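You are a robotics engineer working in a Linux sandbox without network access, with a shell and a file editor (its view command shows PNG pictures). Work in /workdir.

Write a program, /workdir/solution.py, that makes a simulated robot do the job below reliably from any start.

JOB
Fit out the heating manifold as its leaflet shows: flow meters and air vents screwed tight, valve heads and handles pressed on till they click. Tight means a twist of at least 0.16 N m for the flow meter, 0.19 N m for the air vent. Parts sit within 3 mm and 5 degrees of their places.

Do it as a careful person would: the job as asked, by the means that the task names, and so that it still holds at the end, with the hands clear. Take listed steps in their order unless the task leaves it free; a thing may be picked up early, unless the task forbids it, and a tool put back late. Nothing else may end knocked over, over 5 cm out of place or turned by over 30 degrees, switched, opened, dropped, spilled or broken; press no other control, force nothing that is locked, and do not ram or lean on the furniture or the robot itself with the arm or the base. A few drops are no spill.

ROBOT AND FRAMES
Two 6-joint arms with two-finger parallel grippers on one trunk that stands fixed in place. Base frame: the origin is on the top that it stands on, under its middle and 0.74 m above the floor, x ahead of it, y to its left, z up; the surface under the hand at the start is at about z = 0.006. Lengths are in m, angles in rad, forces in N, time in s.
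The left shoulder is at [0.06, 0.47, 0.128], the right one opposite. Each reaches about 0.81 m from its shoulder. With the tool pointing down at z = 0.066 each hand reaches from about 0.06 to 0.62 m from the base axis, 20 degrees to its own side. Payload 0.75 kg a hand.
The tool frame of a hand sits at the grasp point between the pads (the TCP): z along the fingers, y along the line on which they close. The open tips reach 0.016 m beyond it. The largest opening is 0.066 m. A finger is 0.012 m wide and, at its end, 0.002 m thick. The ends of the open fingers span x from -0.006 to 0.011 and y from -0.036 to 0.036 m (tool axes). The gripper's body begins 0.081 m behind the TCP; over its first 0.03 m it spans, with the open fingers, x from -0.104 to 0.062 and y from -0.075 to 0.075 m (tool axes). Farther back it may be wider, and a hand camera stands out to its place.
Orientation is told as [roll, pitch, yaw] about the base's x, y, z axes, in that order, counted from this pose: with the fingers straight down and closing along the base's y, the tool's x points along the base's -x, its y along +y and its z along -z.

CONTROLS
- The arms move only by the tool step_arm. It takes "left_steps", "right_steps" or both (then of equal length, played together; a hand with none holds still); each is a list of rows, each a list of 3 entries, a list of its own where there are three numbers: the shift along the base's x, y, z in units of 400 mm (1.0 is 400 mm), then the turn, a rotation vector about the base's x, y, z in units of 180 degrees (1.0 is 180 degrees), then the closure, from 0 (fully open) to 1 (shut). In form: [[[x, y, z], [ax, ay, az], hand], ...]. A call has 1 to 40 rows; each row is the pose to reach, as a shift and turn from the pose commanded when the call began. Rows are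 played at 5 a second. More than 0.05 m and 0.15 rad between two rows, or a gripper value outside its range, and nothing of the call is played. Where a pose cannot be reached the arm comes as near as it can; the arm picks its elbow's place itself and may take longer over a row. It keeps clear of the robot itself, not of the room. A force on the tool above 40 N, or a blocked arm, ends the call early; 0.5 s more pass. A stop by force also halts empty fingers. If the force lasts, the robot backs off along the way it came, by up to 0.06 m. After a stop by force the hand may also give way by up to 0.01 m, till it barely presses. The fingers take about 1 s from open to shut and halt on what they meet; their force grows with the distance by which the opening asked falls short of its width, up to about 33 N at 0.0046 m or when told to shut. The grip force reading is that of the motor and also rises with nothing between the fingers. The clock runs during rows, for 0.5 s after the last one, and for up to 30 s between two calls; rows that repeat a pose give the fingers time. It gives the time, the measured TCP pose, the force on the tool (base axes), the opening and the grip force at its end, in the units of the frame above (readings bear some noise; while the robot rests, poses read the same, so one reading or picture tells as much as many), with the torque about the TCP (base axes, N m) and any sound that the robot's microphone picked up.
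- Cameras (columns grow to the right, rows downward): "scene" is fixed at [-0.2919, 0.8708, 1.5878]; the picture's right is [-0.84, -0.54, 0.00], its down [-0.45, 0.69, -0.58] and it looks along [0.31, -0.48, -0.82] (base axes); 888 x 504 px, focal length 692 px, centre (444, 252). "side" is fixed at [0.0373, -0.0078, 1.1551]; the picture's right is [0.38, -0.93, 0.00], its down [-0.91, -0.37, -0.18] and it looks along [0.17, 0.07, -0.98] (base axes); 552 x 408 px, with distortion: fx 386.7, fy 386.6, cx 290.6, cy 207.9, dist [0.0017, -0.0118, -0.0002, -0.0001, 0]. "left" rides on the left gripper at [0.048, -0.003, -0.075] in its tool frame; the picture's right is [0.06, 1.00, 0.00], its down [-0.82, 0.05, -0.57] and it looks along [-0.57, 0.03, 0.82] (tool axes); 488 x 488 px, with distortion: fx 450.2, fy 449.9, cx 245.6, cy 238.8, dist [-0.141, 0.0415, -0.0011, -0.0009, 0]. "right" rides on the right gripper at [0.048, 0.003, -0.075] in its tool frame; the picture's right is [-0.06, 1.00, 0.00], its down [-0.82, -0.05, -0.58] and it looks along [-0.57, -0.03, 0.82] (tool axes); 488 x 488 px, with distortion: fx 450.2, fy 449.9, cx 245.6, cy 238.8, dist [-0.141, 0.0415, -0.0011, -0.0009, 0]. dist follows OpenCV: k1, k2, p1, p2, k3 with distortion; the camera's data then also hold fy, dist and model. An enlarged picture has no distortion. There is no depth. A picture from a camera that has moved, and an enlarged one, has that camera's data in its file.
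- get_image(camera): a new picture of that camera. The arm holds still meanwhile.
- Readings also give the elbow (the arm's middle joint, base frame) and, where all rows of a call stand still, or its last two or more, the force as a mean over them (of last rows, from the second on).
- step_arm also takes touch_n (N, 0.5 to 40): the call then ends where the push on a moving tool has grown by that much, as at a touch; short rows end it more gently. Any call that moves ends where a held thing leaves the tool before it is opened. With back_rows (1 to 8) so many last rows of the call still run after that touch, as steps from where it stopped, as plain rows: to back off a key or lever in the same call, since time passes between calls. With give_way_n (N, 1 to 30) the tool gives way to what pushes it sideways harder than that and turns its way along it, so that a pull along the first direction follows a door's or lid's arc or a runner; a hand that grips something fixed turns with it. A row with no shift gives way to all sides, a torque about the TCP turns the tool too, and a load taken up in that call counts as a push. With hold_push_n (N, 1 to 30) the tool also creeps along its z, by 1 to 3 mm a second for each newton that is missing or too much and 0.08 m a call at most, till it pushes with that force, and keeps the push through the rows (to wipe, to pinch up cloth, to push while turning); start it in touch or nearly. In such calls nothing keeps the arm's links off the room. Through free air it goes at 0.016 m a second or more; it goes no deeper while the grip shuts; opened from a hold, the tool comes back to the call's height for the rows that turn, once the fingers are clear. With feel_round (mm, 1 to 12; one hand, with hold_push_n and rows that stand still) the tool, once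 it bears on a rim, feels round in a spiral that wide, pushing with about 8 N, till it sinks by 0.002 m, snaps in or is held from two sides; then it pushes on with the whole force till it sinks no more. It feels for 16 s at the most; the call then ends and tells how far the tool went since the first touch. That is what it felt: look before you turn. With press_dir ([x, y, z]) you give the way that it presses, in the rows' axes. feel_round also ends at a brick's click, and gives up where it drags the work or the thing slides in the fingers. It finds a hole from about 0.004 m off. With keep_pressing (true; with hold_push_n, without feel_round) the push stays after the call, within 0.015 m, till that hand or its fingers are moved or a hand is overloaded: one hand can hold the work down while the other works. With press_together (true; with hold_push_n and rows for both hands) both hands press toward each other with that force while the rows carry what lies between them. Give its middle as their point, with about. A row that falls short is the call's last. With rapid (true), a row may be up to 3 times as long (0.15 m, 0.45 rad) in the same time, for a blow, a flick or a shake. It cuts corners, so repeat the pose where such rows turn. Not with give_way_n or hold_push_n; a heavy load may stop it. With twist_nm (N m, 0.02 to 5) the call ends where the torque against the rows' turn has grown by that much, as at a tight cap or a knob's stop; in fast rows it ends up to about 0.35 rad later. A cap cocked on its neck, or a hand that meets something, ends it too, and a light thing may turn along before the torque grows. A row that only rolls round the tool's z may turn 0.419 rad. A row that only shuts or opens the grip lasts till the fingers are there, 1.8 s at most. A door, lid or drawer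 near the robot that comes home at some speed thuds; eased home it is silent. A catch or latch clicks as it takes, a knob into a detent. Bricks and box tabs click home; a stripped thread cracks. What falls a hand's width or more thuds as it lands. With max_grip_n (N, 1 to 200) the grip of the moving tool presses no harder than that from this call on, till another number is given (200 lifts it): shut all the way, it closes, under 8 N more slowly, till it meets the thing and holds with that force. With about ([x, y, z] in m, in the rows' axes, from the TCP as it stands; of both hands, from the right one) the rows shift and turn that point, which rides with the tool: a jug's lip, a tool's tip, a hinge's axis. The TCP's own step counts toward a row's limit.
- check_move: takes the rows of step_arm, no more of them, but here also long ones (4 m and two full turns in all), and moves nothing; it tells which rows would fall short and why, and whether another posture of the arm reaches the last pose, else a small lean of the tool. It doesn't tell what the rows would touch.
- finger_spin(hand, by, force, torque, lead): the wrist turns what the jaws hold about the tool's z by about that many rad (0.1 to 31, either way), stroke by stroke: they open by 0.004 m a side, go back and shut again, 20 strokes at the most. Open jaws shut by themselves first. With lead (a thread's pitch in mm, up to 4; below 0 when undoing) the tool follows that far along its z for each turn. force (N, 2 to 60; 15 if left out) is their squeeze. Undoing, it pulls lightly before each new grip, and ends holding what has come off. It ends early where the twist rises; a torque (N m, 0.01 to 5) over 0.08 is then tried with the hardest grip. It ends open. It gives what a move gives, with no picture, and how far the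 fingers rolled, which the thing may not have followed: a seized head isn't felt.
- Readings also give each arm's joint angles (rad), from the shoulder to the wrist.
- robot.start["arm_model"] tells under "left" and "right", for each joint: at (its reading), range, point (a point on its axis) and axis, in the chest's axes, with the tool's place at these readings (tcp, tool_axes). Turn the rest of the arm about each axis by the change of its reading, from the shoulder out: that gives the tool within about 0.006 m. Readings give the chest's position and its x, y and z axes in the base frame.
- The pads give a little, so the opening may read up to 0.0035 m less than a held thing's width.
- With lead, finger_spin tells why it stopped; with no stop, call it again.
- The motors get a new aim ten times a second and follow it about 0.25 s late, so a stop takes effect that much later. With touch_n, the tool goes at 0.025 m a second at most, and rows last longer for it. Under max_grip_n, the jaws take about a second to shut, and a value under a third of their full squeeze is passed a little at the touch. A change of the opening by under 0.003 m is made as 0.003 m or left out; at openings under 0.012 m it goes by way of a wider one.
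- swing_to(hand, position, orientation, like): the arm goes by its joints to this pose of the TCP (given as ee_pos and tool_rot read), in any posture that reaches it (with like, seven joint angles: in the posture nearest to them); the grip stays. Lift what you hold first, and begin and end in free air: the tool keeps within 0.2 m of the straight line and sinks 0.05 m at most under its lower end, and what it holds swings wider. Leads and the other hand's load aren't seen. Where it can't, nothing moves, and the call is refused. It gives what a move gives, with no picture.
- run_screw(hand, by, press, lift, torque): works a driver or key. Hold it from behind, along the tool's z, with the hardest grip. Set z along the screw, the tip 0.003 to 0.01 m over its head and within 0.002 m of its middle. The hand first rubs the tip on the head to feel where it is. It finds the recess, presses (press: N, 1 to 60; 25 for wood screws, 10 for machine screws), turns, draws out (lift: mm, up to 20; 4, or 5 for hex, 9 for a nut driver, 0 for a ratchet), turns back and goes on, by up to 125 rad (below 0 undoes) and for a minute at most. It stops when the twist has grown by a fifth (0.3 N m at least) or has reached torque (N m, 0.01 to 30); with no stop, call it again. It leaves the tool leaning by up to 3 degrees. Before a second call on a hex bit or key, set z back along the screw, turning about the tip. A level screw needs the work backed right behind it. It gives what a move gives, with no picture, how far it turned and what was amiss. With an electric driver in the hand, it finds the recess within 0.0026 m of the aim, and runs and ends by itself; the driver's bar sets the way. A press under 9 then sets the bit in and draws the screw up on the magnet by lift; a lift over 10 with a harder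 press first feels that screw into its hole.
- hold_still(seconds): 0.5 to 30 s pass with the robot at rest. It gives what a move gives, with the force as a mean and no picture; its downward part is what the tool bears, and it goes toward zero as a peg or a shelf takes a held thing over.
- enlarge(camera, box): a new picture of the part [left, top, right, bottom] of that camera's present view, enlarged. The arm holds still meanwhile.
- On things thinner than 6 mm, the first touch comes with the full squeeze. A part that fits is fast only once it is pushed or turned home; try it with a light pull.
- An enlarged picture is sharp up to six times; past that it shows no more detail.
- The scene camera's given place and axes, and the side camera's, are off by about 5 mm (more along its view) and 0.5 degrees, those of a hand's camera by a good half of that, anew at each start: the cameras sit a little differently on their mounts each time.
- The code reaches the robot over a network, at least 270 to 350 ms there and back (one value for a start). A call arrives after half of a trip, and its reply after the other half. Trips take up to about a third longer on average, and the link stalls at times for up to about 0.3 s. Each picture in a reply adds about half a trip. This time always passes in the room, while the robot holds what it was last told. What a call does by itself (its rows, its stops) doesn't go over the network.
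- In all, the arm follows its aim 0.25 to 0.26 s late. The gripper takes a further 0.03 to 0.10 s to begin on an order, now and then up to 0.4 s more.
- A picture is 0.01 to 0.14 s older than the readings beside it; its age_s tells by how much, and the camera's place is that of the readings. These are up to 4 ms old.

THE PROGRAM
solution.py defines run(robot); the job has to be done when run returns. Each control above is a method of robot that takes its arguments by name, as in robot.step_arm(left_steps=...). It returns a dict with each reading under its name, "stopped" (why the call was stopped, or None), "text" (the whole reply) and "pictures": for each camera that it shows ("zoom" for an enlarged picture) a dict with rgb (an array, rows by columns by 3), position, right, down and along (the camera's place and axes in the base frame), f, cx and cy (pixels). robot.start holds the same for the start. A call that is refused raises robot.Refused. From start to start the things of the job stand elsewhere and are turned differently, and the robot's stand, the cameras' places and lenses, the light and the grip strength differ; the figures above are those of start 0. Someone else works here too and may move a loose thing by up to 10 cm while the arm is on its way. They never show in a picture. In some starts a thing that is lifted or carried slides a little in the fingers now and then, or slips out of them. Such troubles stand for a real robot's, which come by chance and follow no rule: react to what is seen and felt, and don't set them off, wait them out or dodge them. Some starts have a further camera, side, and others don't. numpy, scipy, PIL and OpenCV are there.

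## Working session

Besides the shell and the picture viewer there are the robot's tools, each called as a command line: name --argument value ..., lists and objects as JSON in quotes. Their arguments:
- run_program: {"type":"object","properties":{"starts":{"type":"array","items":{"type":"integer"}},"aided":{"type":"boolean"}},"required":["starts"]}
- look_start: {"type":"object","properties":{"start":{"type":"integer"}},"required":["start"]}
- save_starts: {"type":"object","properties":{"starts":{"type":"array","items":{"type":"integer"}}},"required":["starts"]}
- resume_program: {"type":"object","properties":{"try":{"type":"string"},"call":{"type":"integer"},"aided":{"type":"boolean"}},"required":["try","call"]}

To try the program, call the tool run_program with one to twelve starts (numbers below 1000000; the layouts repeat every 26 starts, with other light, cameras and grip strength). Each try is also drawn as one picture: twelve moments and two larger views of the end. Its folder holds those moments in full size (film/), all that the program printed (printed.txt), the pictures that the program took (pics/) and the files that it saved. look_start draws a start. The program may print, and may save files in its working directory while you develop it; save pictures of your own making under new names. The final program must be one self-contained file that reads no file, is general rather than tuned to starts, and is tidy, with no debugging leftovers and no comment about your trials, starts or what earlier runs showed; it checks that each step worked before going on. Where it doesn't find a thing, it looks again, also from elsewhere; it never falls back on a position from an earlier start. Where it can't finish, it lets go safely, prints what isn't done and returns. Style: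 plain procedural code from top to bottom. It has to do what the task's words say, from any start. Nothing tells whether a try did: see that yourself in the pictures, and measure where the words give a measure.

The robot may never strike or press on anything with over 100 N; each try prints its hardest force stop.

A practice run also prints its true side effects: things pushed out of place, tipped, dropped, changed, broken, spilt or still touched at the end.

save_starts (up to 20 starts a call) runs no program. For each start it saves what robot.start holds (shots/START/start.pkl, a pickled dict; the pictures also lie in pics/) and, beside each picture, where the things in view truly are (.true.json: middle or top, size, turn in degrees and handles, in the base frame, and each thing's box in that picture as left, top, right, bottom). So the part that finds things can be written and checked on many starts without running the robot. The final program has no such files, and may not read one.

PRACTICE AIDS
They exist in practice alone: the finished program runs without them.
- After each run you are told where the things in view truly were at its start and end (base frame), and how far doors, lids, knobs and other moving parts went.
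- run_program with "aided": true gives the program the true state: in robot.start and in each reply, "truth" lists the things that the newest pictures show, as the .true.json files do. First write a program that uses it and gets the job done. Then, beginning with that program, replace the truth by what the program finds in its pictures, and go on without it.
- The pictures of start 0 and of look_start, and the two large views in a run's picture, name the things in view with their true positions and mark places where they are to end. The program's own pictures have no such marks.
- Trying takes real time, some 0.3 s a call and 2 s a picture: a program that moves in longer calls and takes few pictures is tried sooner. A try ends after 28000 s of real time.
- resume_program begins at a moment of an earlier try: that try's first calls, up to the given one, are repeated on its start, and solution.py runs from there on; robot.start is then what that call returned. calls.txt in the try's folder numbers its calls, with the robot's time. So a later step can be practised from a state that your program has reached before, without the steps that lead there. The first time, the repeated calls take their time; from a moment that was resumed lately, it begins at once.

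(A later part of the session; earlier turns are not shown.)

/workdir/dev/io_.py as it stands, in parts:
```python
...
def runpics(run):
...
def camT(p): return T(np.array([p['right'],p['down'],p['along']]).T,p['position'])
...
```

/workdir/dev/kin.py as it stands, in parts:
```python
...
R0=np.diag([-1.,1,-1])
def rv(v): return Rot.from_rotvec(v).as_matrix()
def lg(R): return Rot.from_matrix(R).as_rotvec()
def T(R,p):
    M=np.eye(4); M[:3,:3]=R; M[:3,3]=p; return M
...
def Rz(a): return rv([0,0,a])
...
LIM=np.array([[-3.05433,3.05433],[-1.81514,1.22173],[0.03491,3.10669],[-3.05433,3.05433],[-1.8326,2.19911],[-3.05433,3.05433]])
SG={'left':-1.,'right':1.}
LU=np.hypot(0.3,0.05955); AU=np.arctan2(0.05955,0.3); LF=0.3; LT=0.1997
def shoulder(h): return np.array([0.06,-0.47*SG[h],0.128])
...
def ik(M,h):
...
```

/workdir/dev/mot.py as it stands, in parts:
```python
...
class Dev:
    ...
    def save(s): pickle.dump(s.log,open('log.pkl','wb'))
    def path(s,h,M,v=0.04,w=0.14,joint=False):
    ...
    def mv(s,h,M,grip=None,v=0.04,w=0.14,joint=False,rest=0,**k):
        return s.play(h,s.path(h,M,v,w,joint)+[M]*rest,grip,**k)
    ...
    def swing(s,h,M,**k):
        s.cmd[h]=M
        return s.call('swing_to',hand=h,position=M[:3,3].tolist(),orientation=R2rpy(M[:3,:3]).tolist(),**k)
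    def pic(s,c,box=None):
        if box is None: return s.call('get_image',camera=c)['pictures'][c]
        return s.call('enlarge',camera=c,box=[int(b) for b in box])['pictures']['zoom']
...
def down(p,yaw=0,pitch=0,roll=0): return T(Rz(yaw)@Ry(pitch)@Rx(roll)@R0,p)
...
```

```bash
cd /workdir; cat > dev/vis.py <<'E'
import numpy as np, cv2
from kin import *
def box(x,y,z,edges=True):
    lo=np.array([x[0],y[0],z[0]]); hi=np.array([x[1],y[1],z[1]])
    return dict(kind='box',T=T(np.eye(3),(lo+hi)/2),half=np.abs(hi-lo)/2,edges=edges)
def cyl(a,b,r,edges=True):
    a=np.array(a,float); b=np.array(b,float); z=b-a; L=np.linalg.norm(z); z/=L
    x=np.cross([0,1,0] if abs(z[1])<0.9 else [1,0,0],z); x/=np.linalg.norm(x)
    return dict(kind='cyl',T=T(np.array([x,np.cross(z,x),z]).T,(a+b)/2),half=np.array([r,r,L/2]),edges=edges)
def ring(c,r): return dict(kind='ring',T=T(np.eye(3),c),half=np.array([r,r,0]),edges=True)
def hidden(solids,eye,X,eps=0.0006):
    out=np.zeros(len(X),bool); L=np.linalg.norm(eye-X,axis=1); D=(eye-X)/L[:,None]
    for s in solids:
        if s['kind']=='ring' or s['half'].min()<eps: continue
        R,c=s['T'][:3,:3],s['T'][:3,3]; o=(X-c)@R; d=D@R; h=s['half']-eps
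        d=np.where(np.abs(d)<1e-9,1e-9,d)
        a=(-h-o)/d; b=(h-o)/d
        t0=np.minimum(a,b).max(1); t1=np.maximum(a,b).min(1)
        if s['kind']=='cyl':
            A=d[:,0]**2+d[:,1]**2; B=o[:,0]*d[:,0]+o[:,1]*d[:,1]; q=B*B-A*(o[:,0]**2+o[:,1]**2-h[0]**2)
            w=np.sqrt(np.maximum(q,0)); t0=np.maximum(t0,(-B-w)/A); t1=np.where(q>0,np.minimum(t1,(-B+w)/A),-1)
        out|=(t1>np.maximum(t0,0))&(t0<L)
    return out
def outline(s,eye,step,n=None):
    "points and tangents of a solid's edges"
    R,c=s['T'][:3,:3],s['T'][:3,3]; h=s['half']; e=(eye-c)@R; P=[]; Tn=[]; n=n if n is not None else h
    def line(a,b,L):
        k=max(int(round(L/step)),1); t=(np.arange(k)+.5)/k
        P.append(a+t[:,None]*(b-a)); Tn.append(np.tile((b-a)/np.linalg.norm(b-a),(k,1)))
    if s['kind']=='box':
        for i in range(3):
            if n[i]<1e-4: continue
            j,k=(i+1)%3,(i+2)%3
            for sj in ((-1,1) if n[j]>1e-4 else (1,)):
                for sk in ((-1,1) if n[k]>1e-4 else (1,)):
                    a=np.zeros(3); a[j]=sj*h[j]; a[k]=sk*h[k]; b=a.copy(); a[i]=-h[i]; b[i]=h[i]; line(a,b,2*n[i])
    else:
        k=max(int(2*np.pi*n[0]/step*1.5),10); a=np.arange(k)*2*np.pi/k; u=np.stack([np.cos(a),np.sin(a),0*a],1)
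        for z in ((-h[2],h[2]) if s['kind']=='cyl' else (0,)):
            P.append(u*h[0]+[0,0,z]); Tn.append(np.stack([-u[:,1],u[:,0],0*a],1))
        if s['kind']=='cyl':
            b=np.arctan2(e[1],e[0]); w=np.arccos(min(h[0]/np.hypot(e[0],e[1]),1))
            for t in (b-w,b+w):
                u=h[0]*np.array([np.cos(t),np.sin(t),0]); line(u-[0,0,h[2]],u+[0,0,h[2]],2*n[2])
    return np.vstack(P)@R.T+c,np.vstack(Tn)@R.T
def edges(solids,eye,step,ref=None):
    o=[outline(s,eye,step,None if ref is None else ref[i]['half']) for i,s in enumerate(solids) if s['edges']]
    return np.vstack([a for a,b in o]),np.vstack([b for a,b in o])
def project(p,C,X):
    d=(X-C[:3,3])@C[:3,:3]; z=np.maximum(d[...,2],1e-3); x=d[...,0]/z; y=d[...,1]/z
    if 'dist' in p:
        k1,k2,p1,p2,k3=p['dist']; r2=np.minimum(x*x+y*y,1.2); s=1+k1*r2+k2*r2*r2+k3*r2**3
        x,y=x*s+2*p1*x*y+p2*(r2+2*x*x), y*s+p1*(r2+2*y*y)+2*p2*x*y
    return np.stack([p['cx']+p['f']*x,p['cy']+p.get('fy',p['f'])*y],-1)-0.5
def prep(p,sig=0.8):
    if 'img' not in p: p['img']=cv2.GaussianBlur(np.sqrt(p['rgb'].astype('f4')/255+0.02),(0,0),sig)
    return p['img']
def profile(p,uv,nrm,reach):
    "edge strength along the normals"
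    t=np.arange(-reach-1,reach+1.01,0.5); tan=nrm[:,::-1]*[1,-1]; acc=0
    for a in (-1.5,0,1.5):
        q=(uv[:,None]+a*tan[:,None]+t[None,:,None]*nrm[:,None]).astype('f4')
        acc=acc+cv2.remap(prep(p),q[...,0],q[...,1],cv2.INTER_LINEAR,borderMode=cv2.BORDER_REPLICATE)/3
    return t[1:-1],np.linalg.norm(acc[:,2:]-acc[:,:-2],axis=2)
def match(p,uv,nrm,reach,low=0.02):
    t,g=profile(p,uv,nrm,reach)
    pk=(g[:,1:-1]>=g[:,2:])&(g[:,1:-1]>g[:,:-2])
    sc=np.where(pk,np.sqrt(g[:,1:-1])*np.exp(-0.5*(t[1:-1]/reach*1.3)**2),0)
    i=sc.argmax(1)+1; k=np.arange(len(uv)); a,b,c=g[k,i-1],g[k,i],g[k,i+1]
    off=t[i]+0.25*(a-c)/np.minimum(a-2*b+c,-1e-6)
    return off,(b>low)&(sc.max(1)>0)
def seen(p,C,solids,step,extra=(),ref=None):
    X,Tn=edges(solids,C[:3,3],step,ref); uv=project(p,C,X); H,W=p['rgb'].shape[:2]
    ok=(uv>3).all(1)&(uv<[W-4,H-4]).all(1)&((X-C[:3,3])@C[:3,2]>0.02)&(X[:,2]>0.0005)
    ok[ok]=~hidden(list(solids)+list(extra),C[:3,3],X[ok])
    tn=project(p,C,X+Tn*1e-4)-uv; tn/=np.linalg.norm(tn,axis=1,keepdims=True)+1e-12
    return X,uv,tn[:,::-1]*[-1,1],ok
def nudge(C,d,pivot):
    R=rv(d[3:]); return T(R@C[:3,:3],pivot+R@(C[:3,3]-pivot)+d[:3])
def track(p,C0,solids,sig,pivot,reaches=(12,8,5,3,2,2),step=0.004,extra=lambda C:(),d=None):
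    d=np.zeros(6) if d is None else d
    for reach in reaches:
        C=nudge(C0,d,pivot); X,uv,nrm,ok=seen(p,C,solids,step,extra(C)); X,uv,nrm=X[ok],uv[ok],nrm[ok]
        if len(X)<10: return C,0,0,np.diag(1/sig**2)
        off,good=match(p,uv,nrm,reach); goal=(uv*nrm).sum(1)+off
        f=lambda d:(project(p,nudge(C0,d,pivot),X)*nrm).sum(1)-goal
        r=f(d); J=np.stack([(f(d+1e-5*e)-r)/1e-5 for e in np.eye(6)],1); s=max(reach/4,0.5); x=np.zeros(6)
        for _ in range(8):
            w=good/(1+((r+J@x)/s)**2)**2/(3*s)**2
            Hs=J.T@(J*w[:,None])+np.diag(1/sig**2); x=-np.linalg.solve(Hs,J.T@(w*r)+d/sig**2)
        d=d+x
    r=f(d)
    return nudge(C0,d,pivot),float(np.mean(good&(np.abs(r)<1))),len(X),Hs
def draw(p,C,solids,step=0.001,extra=(),k=1,im=None,col=(0,255,0)):
    im=cv2.resize(p['rgb'][...,::-1],None,fx=k,fy=k,interpolation=cv2.INTER_CUBIC) if im is None else im
    X,uv,n,ok=seen(p,C,solids,step,extra)
    for u in uv[ok]: im[int(round((u[1]+.5)*k-.5)),int(round((u[0]+.5)*k-.5))]=col
    return im
PAR=dict(bx=0.075,by=0.17,bz=0.012,xf=0.045,xr=-0.045,w=0.016,hb=0.032,zf=0.105,zr=0.070,y0=-0.155,y1=0.10,pitch=0.05,yv=-0.135,rf=0.0095,rv=0.008,
 rs=0.0135,zs=0.0155,zs0=0.005,zp=0.019,rp=0.002,ys=0.138,sx=0.0035,sy=0.005,sz=0.013,rr=0.0095,zg0=0.0,zg1=0.003,rc=0.012,yc0=0.178,yc1=0.186,
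 ly0=0.045,ly1=0.092,lz0=0.007,lz1=0.025,py0=0.090,py1=0.098,py2=-0.112,py3=-0.104,pw=0.014,
 kx0=-0.11,kx1=0.07,ky0=-0.325,ky1=-0.205,kz=0.024,hx0=-0.08,hx1=-0.02,hx2=0.04,hy0=-0.235,hy1=-0.295,hr=0.0095,hv=0.008)
def model(P):
    g=type('P',(),P); S=[box((-g.bx,g.bx),(-g.by,g.by),(0,g.bz))]
    for x,z in ((g.xf,g.zf),(g.xr,g.zr)):
        S+=[box((x-g.w,x+g.w),(g.y0,g.y1),(z-g.hb,z)),ring((x,g.yv,z),g.rv),
            box((x-g.w,x-g.w),(g.ly0,g.ly1),(z-g.lz1,z-g.lz0)),
            box((x-g.pw,x+g.pw),(g.py0,g.py1),(g.bz,z-g.hb)),box((x-g.pw,x+g.pw),(g.py2,g.py3),(g.bz,z-g.hb)),
            box((x-g.sx,x+g.sx),(g.ys-g.sy,g.ys+g.sy),(z+g.zg1,z+g.sz)),cyl((x,g.ys,z+g.zg0),(x,g.ys,z+g.zg1),g.rr),
            cyl((x,g.y1,z-g.hb/2),(x,0.165,z-g.hb/2),0.017,False),cyl((x,0.165,z-g.hb/2),(x,g.yc0,z-g.hb/2),0.011,False),cyl((x,g.yc0,z-g.hb/2),(x,g.yc1,z-g.hb/2),g.rc)]
        for i in range(4): S.append(cyl((x,(1.5-i)*g.pitch,z-g.hb-0.018),(x,(1.5-i)*g.pitch,z-g.hb),0.01,False))
    for i in range(4):
        y=(1.5-i)*g.pitch
        S+=[ring((g.xf,y,g.zf),g.rf),cyl((g.xr,y,g.zr+g.zs0),(g.xr,y,g.zr+g.zs),g.rs),cyl((g.xr,y,g.zr),(g.xr,y,g.zr+g.zs0),0.016,False),cyl((g.xr,y,g.zr+g.zs),(g.xr,y,g.zr+g.zp),g.rp)]
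    S.append(box((g.kx0,g.kx1),(g.ky0,g.ky1),(0,g.kz)))
    for y in (g.hy0,g.hy1):
        S+=[ring((g.hx0,y,g.kz),g.hr),ring((g.hx1,y,g.kz),g.hr),ring((g.hx2,y,g.kz),g.hv)]
    return S
E
cat > tmp/t.py <<'E'
import sys; sys.path.insert(0,'/workdir/dev')
from io_ import *
from vis import *
S=model(PAR); out=[]
for s,ym in ((1,0.1),(18,0.05)):
    P=runpics(f'runs/006_start{s}')
    p=P[1]; C=T(np.eye(3),[-0.35,-ym,0])@camT(p); piv=C[:3,3]
    C,q,n,H=track(p,C,S,np.array([.005]*3+[.01]*3),piv,reaches=(20,14,10,8,5,3,2,2)); print(q,n)
    out.append(np.hstack([draw(P[2],C,S),draw(P[3],C,S)]))
cv2.imwrite('tmp/a.png',np.vstack(out))
E
python3 tmp/t.py
```

```text
0.5127445168938944 1687
0.48828125 1536
```

View /workdir/tmp/a.png

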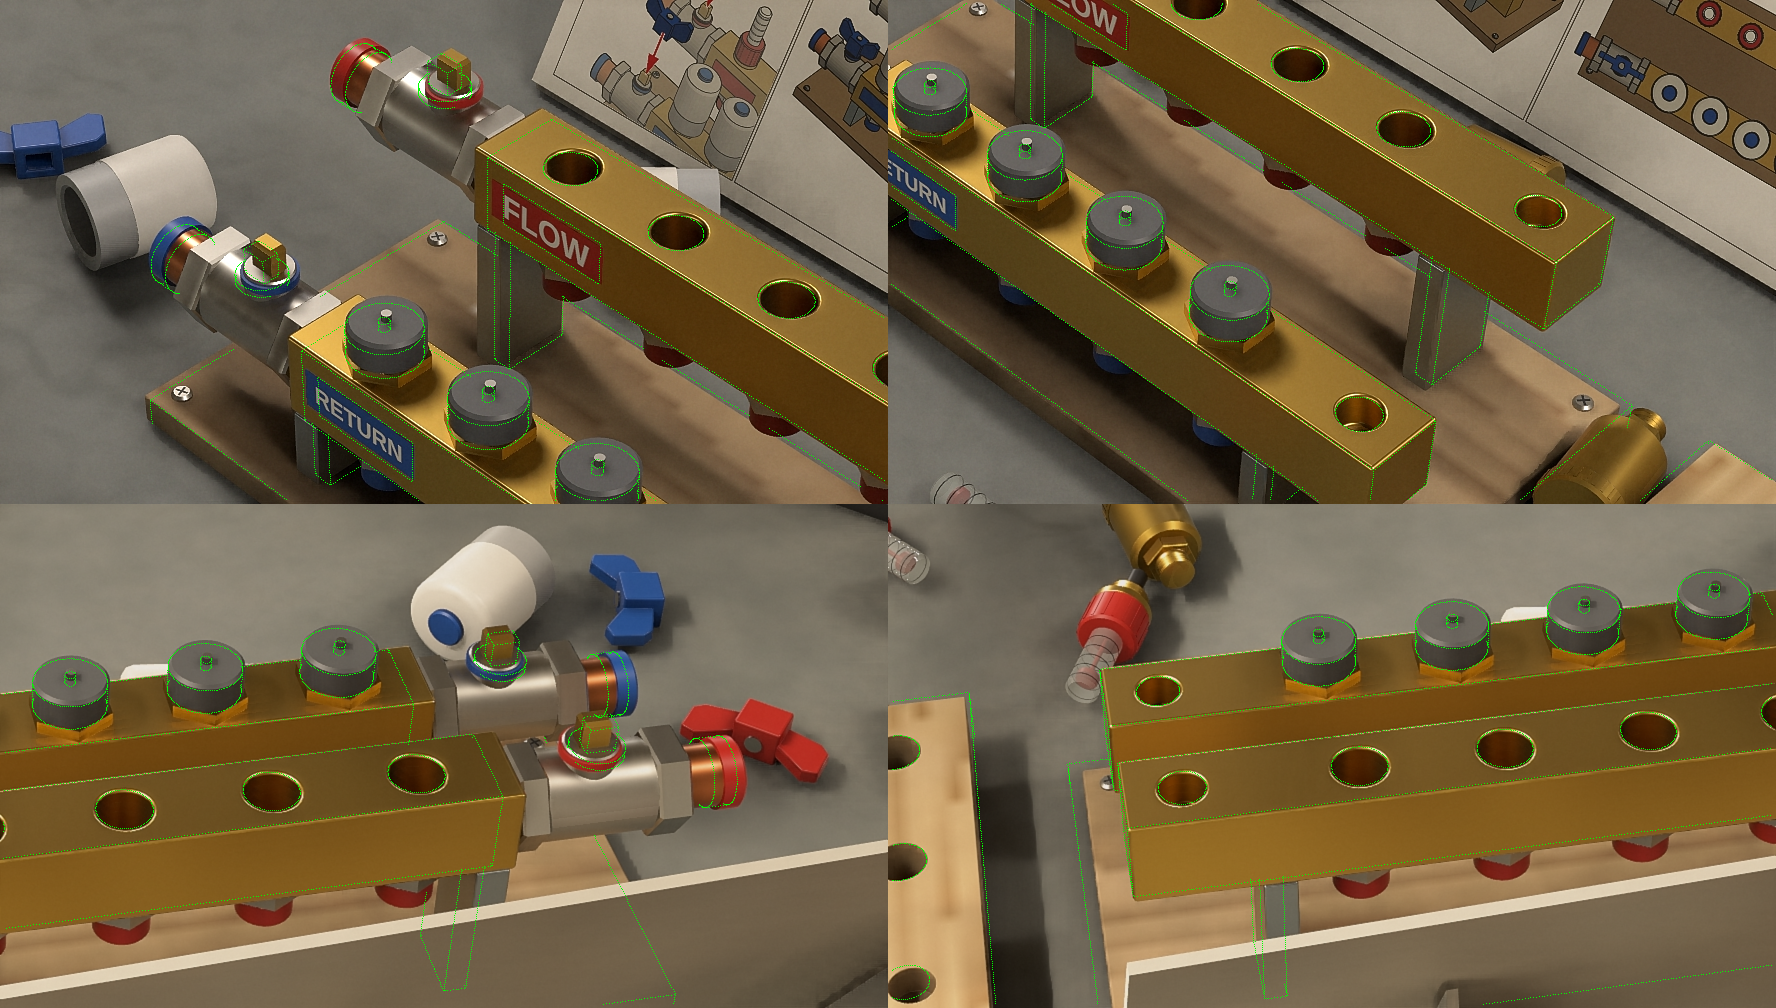

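```bash
cd /workdir; sed -i 's/box((-g.bx,g.bx),(-g.by,g.by),(0,g.bz))/box((g.bx0,g.bx1),(g.by0,g.by1),(0,g.bz))/; s/^PAR=dict(bx=0.075,by=0.17,/PAR=dict(bx0=-0.075,bx1=0.075,by0=-0.166,by1=0.17,/; s/y1=0.10,pitch/y1=0.107,pitch/; s/ly0=0.045,ly1=0.092/ly0=0.046,ly1=0.098/; s/py0=0.090,py1=0.098,py2=-0.112,py3=-0.104/py0=0.094,py1=0.104,py2=-0.110,py3=-0.100/; s/yc0=0.178,yc1=0.186/yc0=0.183,yc1=0.190/; s/ys=0.138/ys=0.140/; s/sz=0.013/sz=0.0145/; s/zs=0.0155,zs0=0.005,zp=0.019/zs=0.0155,zs0=0.005,zp=0.020/' dev/vis.py
cat > dev/ba.py <<'E'
import sys; sys.path.insert(0,'/workdir/dev')
from io_ import *
from vis import *
G=[]
for s,ym in ((1,0.1),(18,0.05),(15,0.1),(13,0.0)):
    P=runpics(f'runs/006_start{s}')
    for k in (1,6):
        C0=T(np.eye(3),[-0.35,-ym,0])@camT(P[k]); 
        C,q,n,H=track(P[k],C0,model(PAR),np.array([.005]*3+[.01]*3),C0[:3,3],reaches=(20,14,10,8,5,3,2,2)); print(s,k,q,n)
        d=np.r_[C[:3,3]-C0[:3,3],lg(C[:3,:3]@C0[:3,:3].T)]
        G.append(dict(C0=C0,d=d,pics=P[k:k+4]))
keys=[k for k in PAR if k not in('pitch',)]
x=np.array([PAR[k] for k in keys]); x0=x.copy()
mk=lambda x: model({**PAR,**dict(zip(keys,x))})
for reach in (10,8,6,4,3,2,2):
    S=mk(x); Sd=[mk(x+1e-5*e) for e in np.eye(len(x))]; N=len(x)+6*len(G); rows=[]; res=[]
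    for gi,g in enumerate(G):
        C=nudge(g['C0'],g['d'],g['C0'][:3,3]); Xd=[edges(s,C[:3,3],0.002,S)[0] for s in Sd]
        for p in g['pics']:
            X,uv,nrm,ok=seen(p,C,S,0.002); X,uv,nrm=X[ok],uv[ok],nrm[ok]
            off,good=match(p,uv,nrm,reach); J=np.zeros((len(X),N))
            for i in range(len(x)): J[:,i]=((project(p,C,Xd[i][ok])-uv)*nrm).sum(1)/1e-5
            for i in range(6): J[:,len(x)+6*gi+i]=((project(p,nudge(g['C0'],g['d']+1e-5*np.eye(6)[i],g['C0'][:3,3]),X)-uv)*nrm).sum(1)/1e-5
            rows.append(J[good]); res.append(-off[good])
    J=np.vstack(rows); r=np.concatenate(res); s=max(reach/4,0.5)
    pr=np.r_[np.full(len(x),1/0.003**2),np.tile([1/.005**2]*3+[1/.01**2]*3,len(G))]; cur=np.r_[x-x0,np.concatenate([g['d'] for g in G])]; dx=np.zeros(N)
    for _ in range(8):
        w=1/(1+((r+J@dx)/s)**2)**2/(3*s)**2; dx=-np.linalg.solve(J.T@(J*w[:,None])+np.diag(pr),J.T@(w*r)+pr*cur)
    x=x+dx[:len(x)]
    for gi,g in enumerate(G): g['d']=g['d']+dx[len(x)+6*gi:len(x)+6*gi+6]
    print(reach,np.mean(np.abs(r+J@dx)<1))
print({k:round(float(v)*1000,2) for k,v in zip(keys,x)})
for g in G: print(g['d']*1000)
S=mk(x); out=[]
for gi in (0,3,4):
    g=G[gi]; C=nudge(g['C0'],g['d'],g['C0'][:3,3]); out.append(np.hstack([cv2.resize(draw(p,C,S),(888,504)) for p in g['pics'][1:3]]))
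cv2.imwrite('tmp/a.png',np.vstack(out))
pickle.dump(([{k:v for k,v in g.items() if k!='pics'} for g in G],dict(zip(keys,x))),open('tmp/ba.pkl','wb'))
E
time python3 dev/ba.py
```

```text
1 1 0.5272407732864675 1707
1 6 0.6219354838709678 1550
18 1 0.515483870967742 1550
18 6 0.5939849624060151 1596
15 1 0.1951854261548471 1537
15 6 0.6419828641370869 1634
13 1 0.6724919093851133 1545
13 6 0.6738868832731648 1662
10 0.6557188337500225
8 0.7238226607954446
6 0.765294023960785
4 0.8146560229617006
3 0.8392889632837233
2 0.8718755785965562
2 0.8731518661756814
{'bx0': -76.74, 'bx1': 73.03, 'by0': -165.03, 'by1': 174.84, 'bz': 11.25, 'xf': 43.17, 'xr': -46.8, 'w': 16.88, 'hb': 32.73, 'zf': 107.22, 'zr': 73.09, 'y0': -154.65, 'y1': 107.4, 'yv': -135.09, 'rf': 9.54, 'rv': 8.15, 'rs': 14.0, 'zs': 16.34, 'zs0': 5.59, 'zp': 20.57, 'rp': 1.74, 'ys': 136.75, 'sx': 3.51, 'sy': 6.68, 'sz': 15.65, 'rr': 8.95, 'zg0': -0.95, 'zg1': 0.96, 'rc': 12.4, 'yc0': 181.02, 'yc1': 188.2, 'ly0': 44.14, 'ly1': 98.4, 'lz0': 8.68, 'lz1': 25.01, 'py0': 94.2, 'py1': 105.93, 'py2': -110.91, 'py3': -99.2, 'pw': 16.6, 'kx0': -109.82, 'kx1': 68.17, 'ky0': -323.05, 'ky1': -207.08, 'kz': 27.4, 'hx0': -81.85, 'hx1': -21.79, 'hx2': 40.48, 'hy0': -235.06, 'hy1': -295.14, 'hr': 9.67, 'hv': 6.43}
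[ 5.4621  4.9784 -5.0303  1.4759 -5.529  -1.5206]
[ 4.1944  0.5379 -9.5659  1.1524 -6.8115 -3.0848]
[-0.5988  5.559   0.0618 -2.7363  2.1256  0.7513]
[3.5899 3.0347 1.3618 1.0359 4.5597 2.7998]
[ 5.6491 -2.5261  1.1488 -0.139  -5.6532 -0.3968]
[ 8.1783  3.9313 -1.2427  5.3396 -1.7056 -6.3748]
[ 6.0545 -0.8654 -3.6924 -2.8025  4.0444  3.0008]
[ 1.1443  1.0083 -5.1314 -1.4304 -2.5192  0.8596]
real	0m21.443s
user	0m23.280s
sys	0m0.750s
```

View /workdir/tmp/a.png

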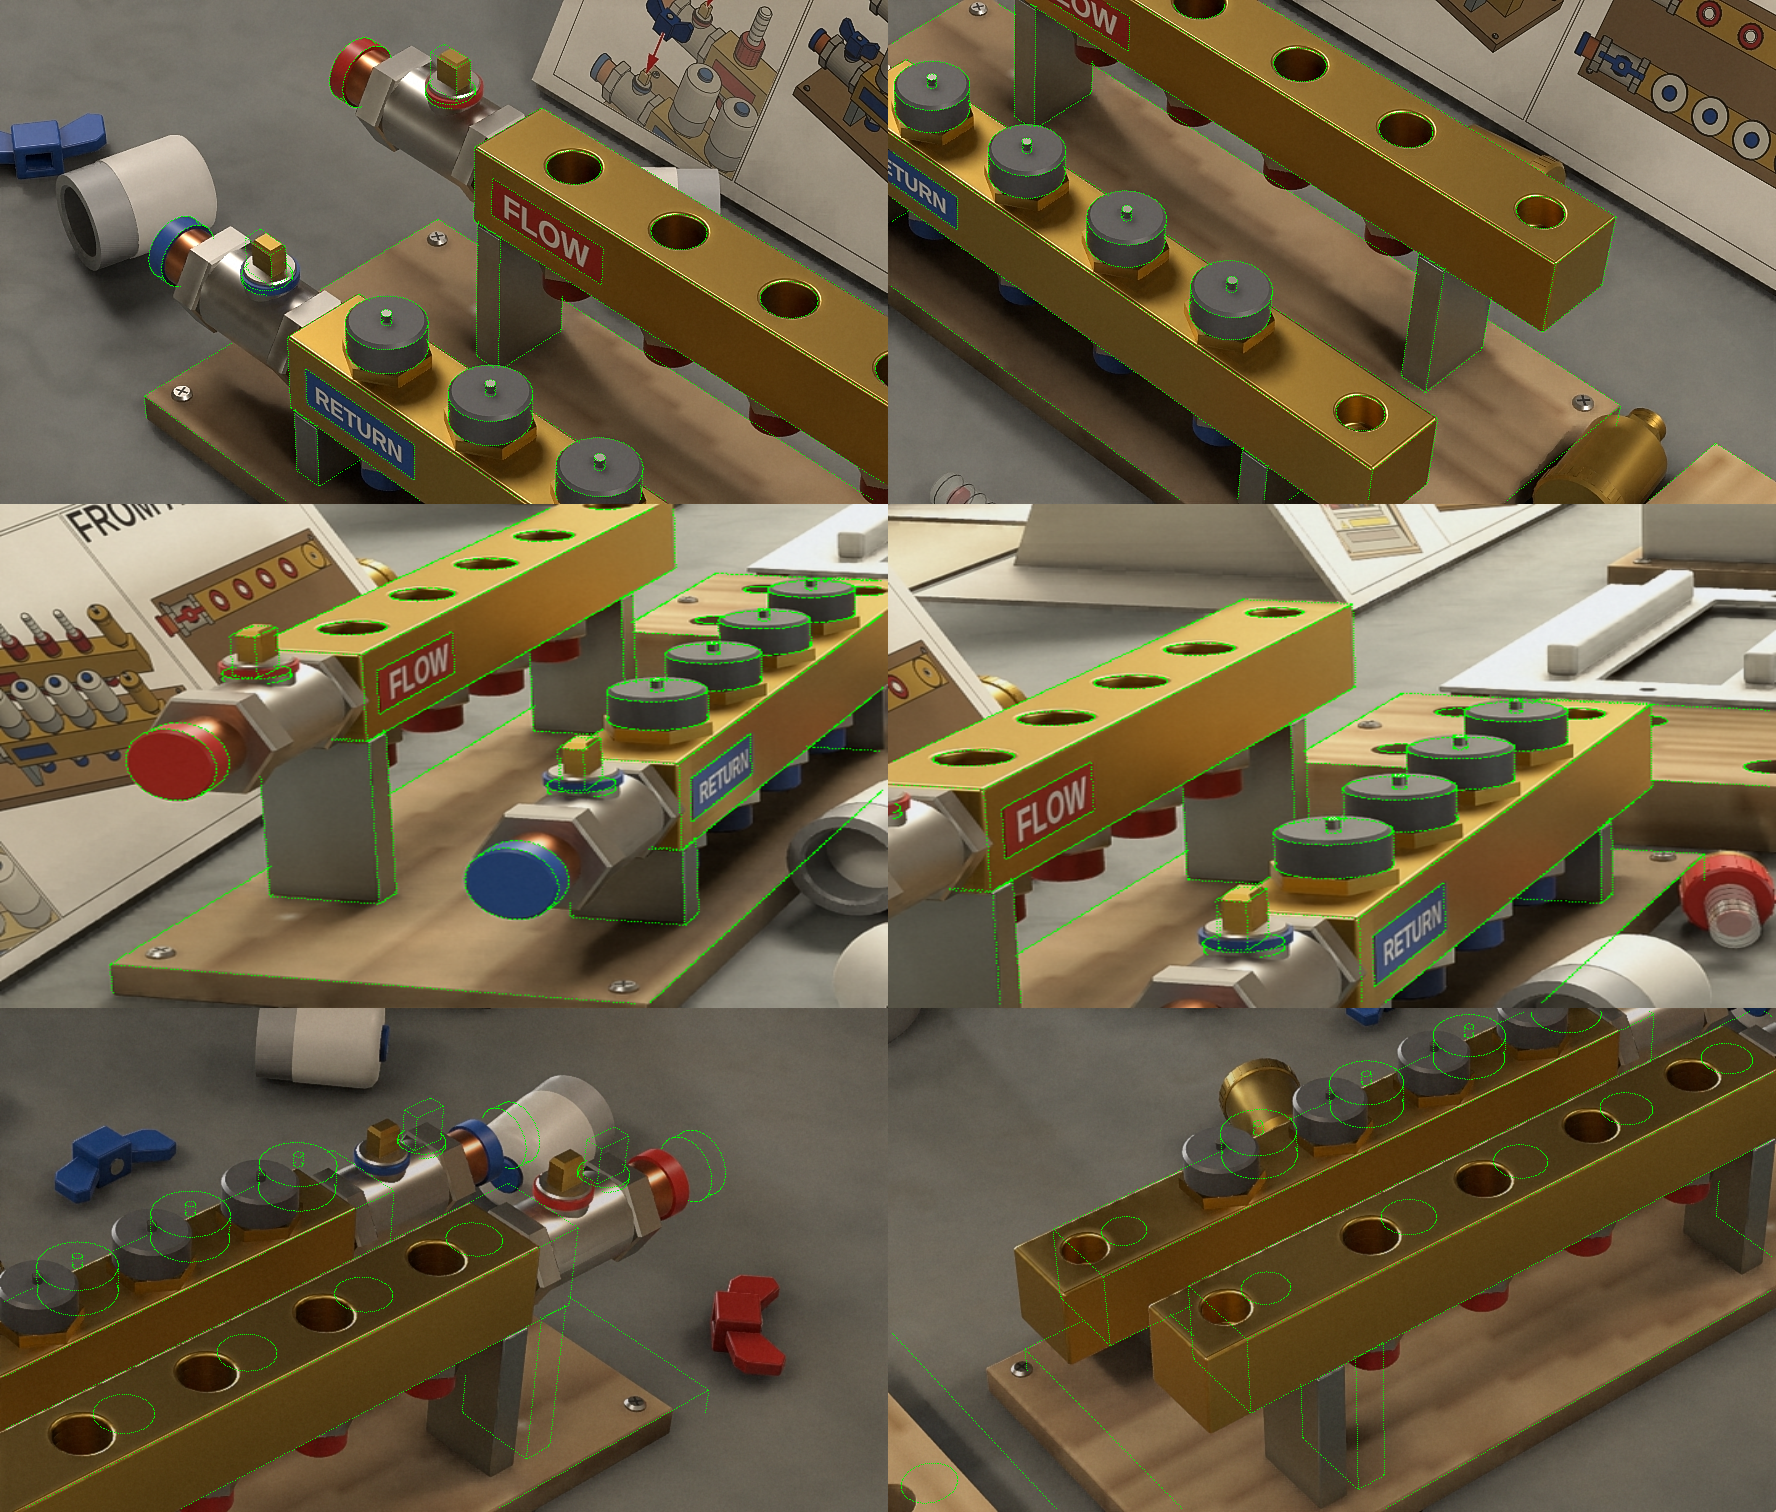

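```bash
cd /workdir; python3 - <<'E'
import re
s=open('dev/vis.py').read()
i=s.index('PAR=dict('); j=s.index('def model(P)')
s=s[:i]+'''PAR=dict(bx0=-0.075,bx1=0.075,by0=-0.165,by1=0.175,bz=0.012,xf=0.045,xr=-0.045,w=0.0169,hb=0.033,zf=0.108,zr=0.074,y0=-0.155,y1=0.1075,pitch=0.05,yv=-0.135,rf=0.0095,rv=0.008,
 rs=0.014,zs=0.0163,zs0=0.0055,zp=0.0205,rp=0.0018,ys=0.137,sx=0.0035,sy=0.0055,sz=0.0156,rr=0.0105,zg0=0.001,zg1=0.0045,rc=0.0124,yc0=0.181,yc1=0.188,
 ly0=0.044,ly1=0.0985,lz0=0.0087,lz1=0.025,py0=0.094,py1=0.106,py2=-0.111,py3=-0.099,pw=0.0168,
 kx0=-0.108,kx1=0.07,ky0=-0.323,ky1=-0.207,kz=0.028,hx0=-0.08,hx1=-0.02,hx2=0.042,hy0=-0.235,hy1=-0.295,hr=0.0097,hv=0.008)
'''+s[j:]
s+='''
def oriented(p,k):
    "edge response in 8 directions, at 1/k scale"
    im=cv2.resize(prep(p),None,fx=1/k,fy=1/k,interpolation=cv2.INTER_AREA)
    gx=cv2.Sobel(im,cv2.CV_32F,1,0)/8; gy=cv2.Sobel(im,cv2.CV_32F,0,1)/8
    a=(gx*gx).sum(2); b=(gx*gy).sum(2); c=(gy*gy).sum(2); m=np.sqrt(a+c); th=0.5*np.arctan2(2*b,a-c)
    m=m/(m+0.02)
    out=[]
    for i in range(8):
        r=cv2.dilate((m*np.cos(th-i*np.pi/8)**16).astype('f4'),np.ones((3,3)))
        out.append(cv2.GaussianBlur(r,(0,0),0.8)-cv2.blur(r,(15,15)))
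    return np.array(out)
def coarse(p,C0,solids,span,rolls,extra=(),k=2,step=0.005,mask=None):
    "best turn of the camera by shifting the outline over the picture"
    R=oriented(p,k); n=int(span*p['f']/k)
    if mask is not None: R*=cv2.resize(mask.astype('f4'),R.shape[:0:-1],interpolation=cv2.INTER_AREA)>0.99
    R=np.pad(R,((0,0),(n+2,n+2),(n+2,n+2))); best=[]
    for roll in rolls:
        C=C0@T(Rz(roll),[0,0,0]); X,uv,nrm,ok=seen(p,C,solids,step,extra); uv=np.round((uv[ok]+.5)/k-.5).astype(int)+2
        b=np.round(np.arctan2(nrm[ok,1],nrm[ok,0])/np.pi*8).astype(int)%8; w=1/np.sqrt(np.bincount(b,minlength=8)+10)
        acc=np.zeros((2*n+1,2*n+1),'f4')
        for (u,v),i in zip(uv,b): acc+=w[i]*R[i,v:v+2*n+1,u:u+2*n+1]
        v,u=np.unravel_index(acc.argmax(),acc.shape); mid=(uv.mean(0)-2)*k if len(uv) else np.zeros(2)
        r0=np.array([(mid[0]-p['cx'])/p['f'],(mid[1]-p['cy'])/p['f'],1]); r1=r0+np.array([u-n,v-n,0])*k/p['f']
        best.append((acc.max(),C@T(rv(np.cross(r1/np.linalg.norm(r1),r0/np.linalg.norm(r0))),[0,0,0])))
    return max(best,key=lambda b:b[0])[1]
'''
open('dev/vis.py','w').write(s)
s=open('dev/ba.py').read()
s=s.replace("C,q,n,H=track(P[k],C0,model(PAR),np.array([.005]*3+[.01]*3),C0[:3,3],reaches=(20,14,10,8,5,3,2,2))","C=coarse(P[k],C0,model(PAR),0.035,[-0.01,0,0.01]); C,q,n,H=track(P[k],C,model(PAR),np.array([.005]*3+[.01]*3),C0[:3,3],reaches=(8,5,3,2,2))")
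s=s.replace("not in('pitch',)","not in('pitch','xf','bz')").replace("for reach in (10,8,6,4,3,2,2)","for reach in (5,4,3,2,2)")
open('dev/ba.py','w').write(s)
E
python3 dev/ba.py
cat > dev/col.py <<'E'
import numpy as np
from kin import *
def rots(ax,a):
    a=np.asarray(a); c,s=np.cos(a),np.sin(a); R=np.zeros(a.shape+(3,3)); i,j=(ax+1)%3,(ax+2)%3
    R[...,ax,ax]=1; R[...,i,i]=c; R[...,j,j]=c; R[...,i,j]=-s; R[...,j,i]=s; return R
def fkn(Q,h):
    s=SG[h]; A=rots(2,s*Q[:,0]); E=shoulder(h)+(A@rots(1,Q[:,1]+AU))[:,:,2]*LU
    F=A@rots(1,Q[:,1]+Q[:,2]); W=E+F[:,:,2]*LF; R=F@rots(2,s*Q[:,3])@rots(1,Q[:,4])@rots(2,s*Q[:,5])
    return E,W,R,W+R[:,:,2]*LT
def hand_pts(w):
    P=[]
    for z,x0,x1,t in ((0.016,-0.005,0.010,0.002),(0.005,-0.010,0.014,0.007),(-0.01,-0.016,0.019,0.014),(-0.03,-0.024,0.027,0.022),(-0.047,-0.030,0.035,0.026),(-0.06,-0.03,0.03,0.027)):
        P+=[[x,s*(w/2+y),z] for x in np.linspace(x0,x1,3) for y in (0,t) for s in (-1,1)]
    P+=[[x,y,z] for x in (-0.022,0.033) for y in np.linspace(-0.076,0.076,7) for z in (-0.078,-0.10)]
    P+=[[x,y,z] for x,z in ((0.053,-0.072),(0.063,-0.083)) for y in (-0.012,0.012)]
    P+=[[x,y,z] for x,z in ((-0.104,-0.10),(-0.113,-0.123),(-0.069,-0.141),(-0.06,-0.118),(-0.037,-0.09)) for y in (-0.025,0,0.025)]
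    return np.array(P)
def lowest(Q,h,w=0.066):
    E,W,R,P=fkn(Q,h); X=P[:,None]+hand_pts(w)@R.transpose(0,2,1)
    return X
E
cat > solution.py <<'E'
import sys; sys.path.insert(0,'/workdir/dev')
from mot import *
from col import *
def run(robot):
    D=Dev(robot); rng=np.random.default_rng(1)
    P=robot.start['pictures']
    park={'left':down([0.25,0.55,0.30]),'right':down([0.25,-0.55,0.30])}
    for h in SG: D.swing(h,park[h])
    ym={1:0.1,15:0.1,13:0.0,9:0.0}
    s=[k for k in ym if abs(pickle.load(open(f'/workdir/shots/{k}/start.pkl','rb'))['pictures']['scene']['position']-P['scene']['position']).max()<0.01][0]
    y=ym[s]
    def safe(Q,h):
        X=lowest(Q,h); E,W,R,Pt=fkn(Q,h)
        return X[...,2].min()>0.15 and (X[...,0]-0.5*X[...,2]).max()<0.46 and np.hypot(X[...,0],X[...,1]).min()>0.14 and np.hypot(W[:,0],W[:,1]).min()>0.16 and Q[:,4].min()>0.3 and np.abs(X[...,1]+SG[h]*-0.55).min()>0.2
    for h in SG:
        for g in (1,0.75,0.5,0.25,0): D.mv(h,park[h],grip=g,rest=4); D.pic(h)
        q0=ik(park[h],h)[0]; n=0
        while n<32:
            tilt=rng.choice([0,0,rng.uniform(0,1.0)]); az=rng.uniform(-np.pi,np.pi)
            R=rv([tilt*np.cos(az),tilt*np.sin(az),0])@Rz(rng.uniform(-np.pi,np.pi))@R0
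            look=np.array([0.35+rng.uniform(-.04,.04),y+rng.uniform(-0.12,0.12),0.08])
            if h=='right' and rng.random()<0.3: look=np.array([0.33,y-0.22,0.03])
            cam=look-R@[-0.45,0,0.89]*rng.uniform(0.18,0.3); M=T(R,cam-R@[0.048,0,-0.075])
            qs=[q for q in ik(M,h) if q[4]>0.3 and np.all(q>LIM[:,0]+0.1) and np.all(q<LIM[:,1]-0.1)]
            if not qs or not safe(np.linspace(q0,qs[0],30),h): continue
            q0=qs[0]; n+=1
            D.mv(h,M,joint=True,rest=3); D.pic(h)
            if n%4==0:
                for k in range(3):
                    M=T(M[:3,:3],M[:3,3]+rng.normal(0,0.004,3)); D.mv(h,M,rest=2)
                D.pic(h)
        D.swing(h,T(M[:3,:3],M[:3,3]+[-0.03,0,0.05])); D.swing(h,park[h])
    D.save()
E
```

```text
1 1 0.8862343572241184 1758
1 6 0.8457283343577136 1627
18 1 0.7531565656565656 1584
18 6 0.8525872442839952 1662
15 1 0.8311111111111111 1575
15 6 0.8320520402128918 1691
13 1 0.8455790784557908 1606
13 6 0.8439635535307517 1756
5 0.8053168591755253
4 0.8248799247363295
3 0.8449690968299329
2 0.8768778410531118
2 0.8796650312975808
{'bx0': -74.83, 'bx1': 74.98, 'by0': -164.98, 'by1': 174.96, 'xr': -44.95, 'w': 16.91, 'hb': 32.7, 'zf': 108.04, 'zr': 74.0, 'y0': -154.69, 'y1': 107.3, 'yv': -135.08, 'rf': 9.53, 'rv': 8.08, 'rs': 14.01, 'zs': 16.28, 'zs0': 5.5, 'zp': 20.49, 'rp': 1.74, 'ys': 136.04, 'sx': 3.5, 'sy': 5.98, 'sz': 15.32, 'rr': 9.72, 'zg0': 0.94, 'zg1': 3.91, 'rc': 12.4, 'yc0': 181.0, 'yc1': 188.14, 'ly0': 44.06, 'ly1': 98.41, 'lz0': 8.66, 'lz1': 24.99, 'py0': 94.19, 'py1': 105.97, 'py2': -110.78, 'py3': -99.15, 'pw': 16.57, 'kx0': -107.92, 'kx1': 70.04, 'ky0': -322.98, 'ky1': -207.03, 'kz': 28.23, 'hx0': -79.98, 'hx1': -19.94, 'hx2': 42.15, 'hy0': -235.0, 'hy1': -295.06, 'hr': 9.67, 'hv': 6.62}
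[ 7.4418  4.8517 -4.4782  1.6671 -5.6303 -1.3493]
[ 5.3397  0.5853 -9.1647  1.0837 -7.5725 -3.11  ]
[ 0.9786  5.711   0.9662 -2.7532  1.8826  0.8735]
[5.352  2.9423 2.3089 1.1348 4.6357 2.9429]
[ 6.2286  7.1892  0.8991  5.5429 -5.9665 -5.4754]
[ 9.0397  3.3508 -0.8065  5.9096 -2.6438 -6.3857]
[ 7.938  -1.0807 -3.1549 -2.5177  3.9378  3.1197]
[ 1.4278  0.0202 -4.5045 -0.7143 -3.6277  0.7926]
```

run_program --starts '[1,13,15]'

```text
start 1: the program ran to its end; ended at 432 s after 221 calls; force stops 0; side effects: none; picture: runs/007_start1/film.png
truly, at the start (base frame, m): flow meter middle [0.177, -0.243, 0.013], turned -125.0 degrees; flow meter middle [0.212, 0.035, 0.013], turned 89.0 degrees; flow meter middle [0.096, 0.04, 0.013], turned -123.0 degrees; flow meter middle [0.314, -0.262, 0.013], turned -125.0 degrees; air vent middle [0.384, -0.089, 0.016], turned -72.0 degrees; air vent middle [0.479, 0.039, 0.017], turned 170.0 degrees; valve head middle [0.156, 0.14, 0.02], turned 83.0 degrees; valve head middle [0.47, 0.206, 0.02], turned -44.0 degrees; valve head middle [0.179, 0.361, 0.02], turned -1.0 degrees; valve head middle [0.338, 0.351, 0.02], turned 167.0 degrees; valve handle middle [0.075, 0.333, 0.008], turned 93.0 degrees; valve handle middle [0.34, 0.421, 0.008], turned 146.0 degrees; cover screw middle [0.215, -0.355, 0.016], turned -90.0 degrees; manifold leaflet middle [0.614, 0.105, 0.133], turned -90.0 degrees; cover screw middle [0.215, -0.395, 0.016], turned -90.0 degrees; consumer unit cover middle [0.355, -0.43, 0.013], turned -90.0 degrees
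truly, at the end (base frame, m): flow meter middle [0.177, -0.243, 0.013], turned -125.0 degrees; flow meter middle [0.212, 0.035, 0.013], turned 89.0 degrees; flow meter middle [0.096, 0.04, 0.013], turned -123.0 degrees; flow meter middle [0.314, -0.262, 0.013], turned -125.0 degrees; air vent middle [0.384, -0.089, 0.016], turned -72.0 degrees; air vent middle [0.479, 0.039, 0.017], turned 170.0 degrees; valve head middle [0.156, 0.14, 0.02], turned 83.0 degrees; valve head middle [0.47, 0.206, 0.02], turned -44.0 degrees; valve head middle [0.179, 0.361, 0.02], turned -1.0 degrees; valve head middle [0.338, 0.351, 0.02], turned 167.0 degrees; valve handle middle [0.075, 0.333, 0.008], turned 93.0 degrees; valve handle middle [0.34, 0.421, 0.008], turned 146.0 degrees; cable grommet middle [0.21, -0.54, 0.023], turned -90.0 degrees; cable grommet middle [0.21, -0.48, 0.023], turned -90.0 degrees; consumer unit cover middle [0.355, -0.43, 0.013], turned -90.0 degrees; consumer unit leaflet middle [0.614, -0.685, 0.133], turned -90.0 degrees

start 13: the program ran to its end; ended at 413 s after 218 calls; force stops 0; side effects: none; picture: runs/007_start13/film.png
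truly, at the start (base frame, m): flow meter middle [0.245, -0.049, 0.015], turned -172.0 degrees; flow meter middle [0.171, -0.202, 0.013], turned 35.0 degrees; flow meter middle [0.195, 0.097, 0.013], turned -70.0 degrees; flow meter middle [0.191, -0.323, 0.013], turned 39.0 degrees; air vent middle [0.474, -0.173, 0.017], turned 177.0 degrees; air vent middle [0.229, -0.155, 0.017], turned 135.0 degrees; valve head middle [0.218, 0.36, 0.02], turned 1.0 degrees; valve head middle [0.151, 0.288, 0.02], turned -67.0 degrees; valve head middle [0.467, 0.072, 0.02], turned -68.0 degrees; valve head middle [0.374, 0.366, 0.02], turned -52.0 degrees; valve handle middle [0.232, 0.205, 0.008], turned -1.0 degrees; valve handle middle [0.443, 0.241, 0.008], turned -112.0 degrees; consumer unit cover middle [0.355, -0.53, 0.013], turned -90.0 degrees; manifold leaflet middle [0.614, 0.005, 0.133], turned -90.0 degrees
truly, at the end (base frame, m): flow meter middle [0.245, -0.049, 0.015], turned -172.0 degrees; flow meter middle [0.171, -0.202, 0.013], turned 35.0 degrees; flow meter middle [0.195, 0.097, 0.013], turned -70.0 degrees; flow meter middle [0.191, -0.323, 0.013], turned 39.0 degrees; air vent middle [0.474, -0.173, 0.017], turned 177.0 degrees; air vent middle [0.229, -0.155, 0.017], turned 135.0 degrees; valve head middle [0.218, 0.36, 0.02], turned 1.0 degrees; valve head middle [0.151, 0.288, 0.02], turned -67.0 degrees; valve head middle [0.467, 0.072, 0.02], turned -68.0 degrees; valve head middle [0.374, 0.366, 0.02], turned -52.0 degrees; valve handle middle [0.232, 0.205, 0.008], turned -1.0 degrees; valve handle middle [0.443, 0.241, 0.008], turned -112.0 degrees; consumer unit cover middle [0.355, -0.53, 0.013], turned -90.0 degrees; corner glue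 block middle [0.44, 0.885, 0.153], turned -81.0 degrees

start 15: the program ran to its end; ended at 444 s after 221 calls; force stops 0; side effects: none; picture: runs/007_start15/film.png
truly, at the start (base frame, m): flow meter middle [0.437, -0.112, 0.013], turned 112.0 degrees; flow meter middle [0.337, -0.26, 0.013], turned -28.0 degrees; flow meter middle [0.169, -0.288, 0.013], turned -179.0 degrees; flow meter middle [0.16, -0.109, 0.013], turned -172.0 degrees; air vent middle [0.219, 0.1, 0.017], turned -107.0 degrees; air vent middle [0.497, -0.163, 0.017], turned -87.0 degrees; valve head middle [0.275, 0.344, 0.02], turned 103.0 degrees; valve head middle [0.157, 0.331, 0.02], turned -138.0 degrees; valve head middle [0.576, 0.435, 0.02], turned 47.0 degrees; valve head middle [0.094, 0.157, 0.02], turned -76.0 degrees; valve handle middle [0.399, 0.334, 0.008], turned 135.0 degrees; valve handle middle [0.161, 0.21, 0.008], turned 94.0 degrees; manifold leaflet middle [0.617, 0.131, 0.133], turned -90.0 degrees; cover screw middle [0.215, -0.355, 0.016], turned -90.0 degrees; cover screw middle [0.215, -0.395, 0.016], turned -90.0 degrees
truly, at the end (base frame, m): flow meter middle [0.437, -0.112, 0.013], turned 112.0 degrees; flow meter middle [0.337, -0.26, 0.013], turned -28.0 degrees; flow meter middle [0.169, -0.288, 0.013], turned -179.0 degrees; flow meter middle [0.16, -0.109, 0.013], turned -172.0 degrees; air vent middle [0.219, 0.1, 0.017], turned -107.0 degrees; air vent middle [0.497, -0.163, 0.017], turned -87.0 degrees; valve head middle [0.275, 0.344, 0.02], turned 103.0 degrees; valve head middle [0.157, 0.331, 0.02], turned -138.0 degrees; valve head middle [0.576, 0.435, 0.02], turned 47.0 degrees; valve head middle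 [0.094, 0.157, 0.02], turned -76.0 degrees; valve handle middle [0.399, 0.334, 0.008], turned 135.0 degrees; valve handle middle [0.161, 0.21, 0.008], turned 94.0 degrees; cable grommet middle [0.21, -0.54, 0.023], turned -90.0 degrees; cable grommet middle [0.21, -0.6, 0.023], turned -90.0 degrees; cable grommet middle [0.21, -0.48, 0.023], turned -90.0 degrees; cover screw middle [0.215, -0.395, 0.016], turned -90.0 degrees
```

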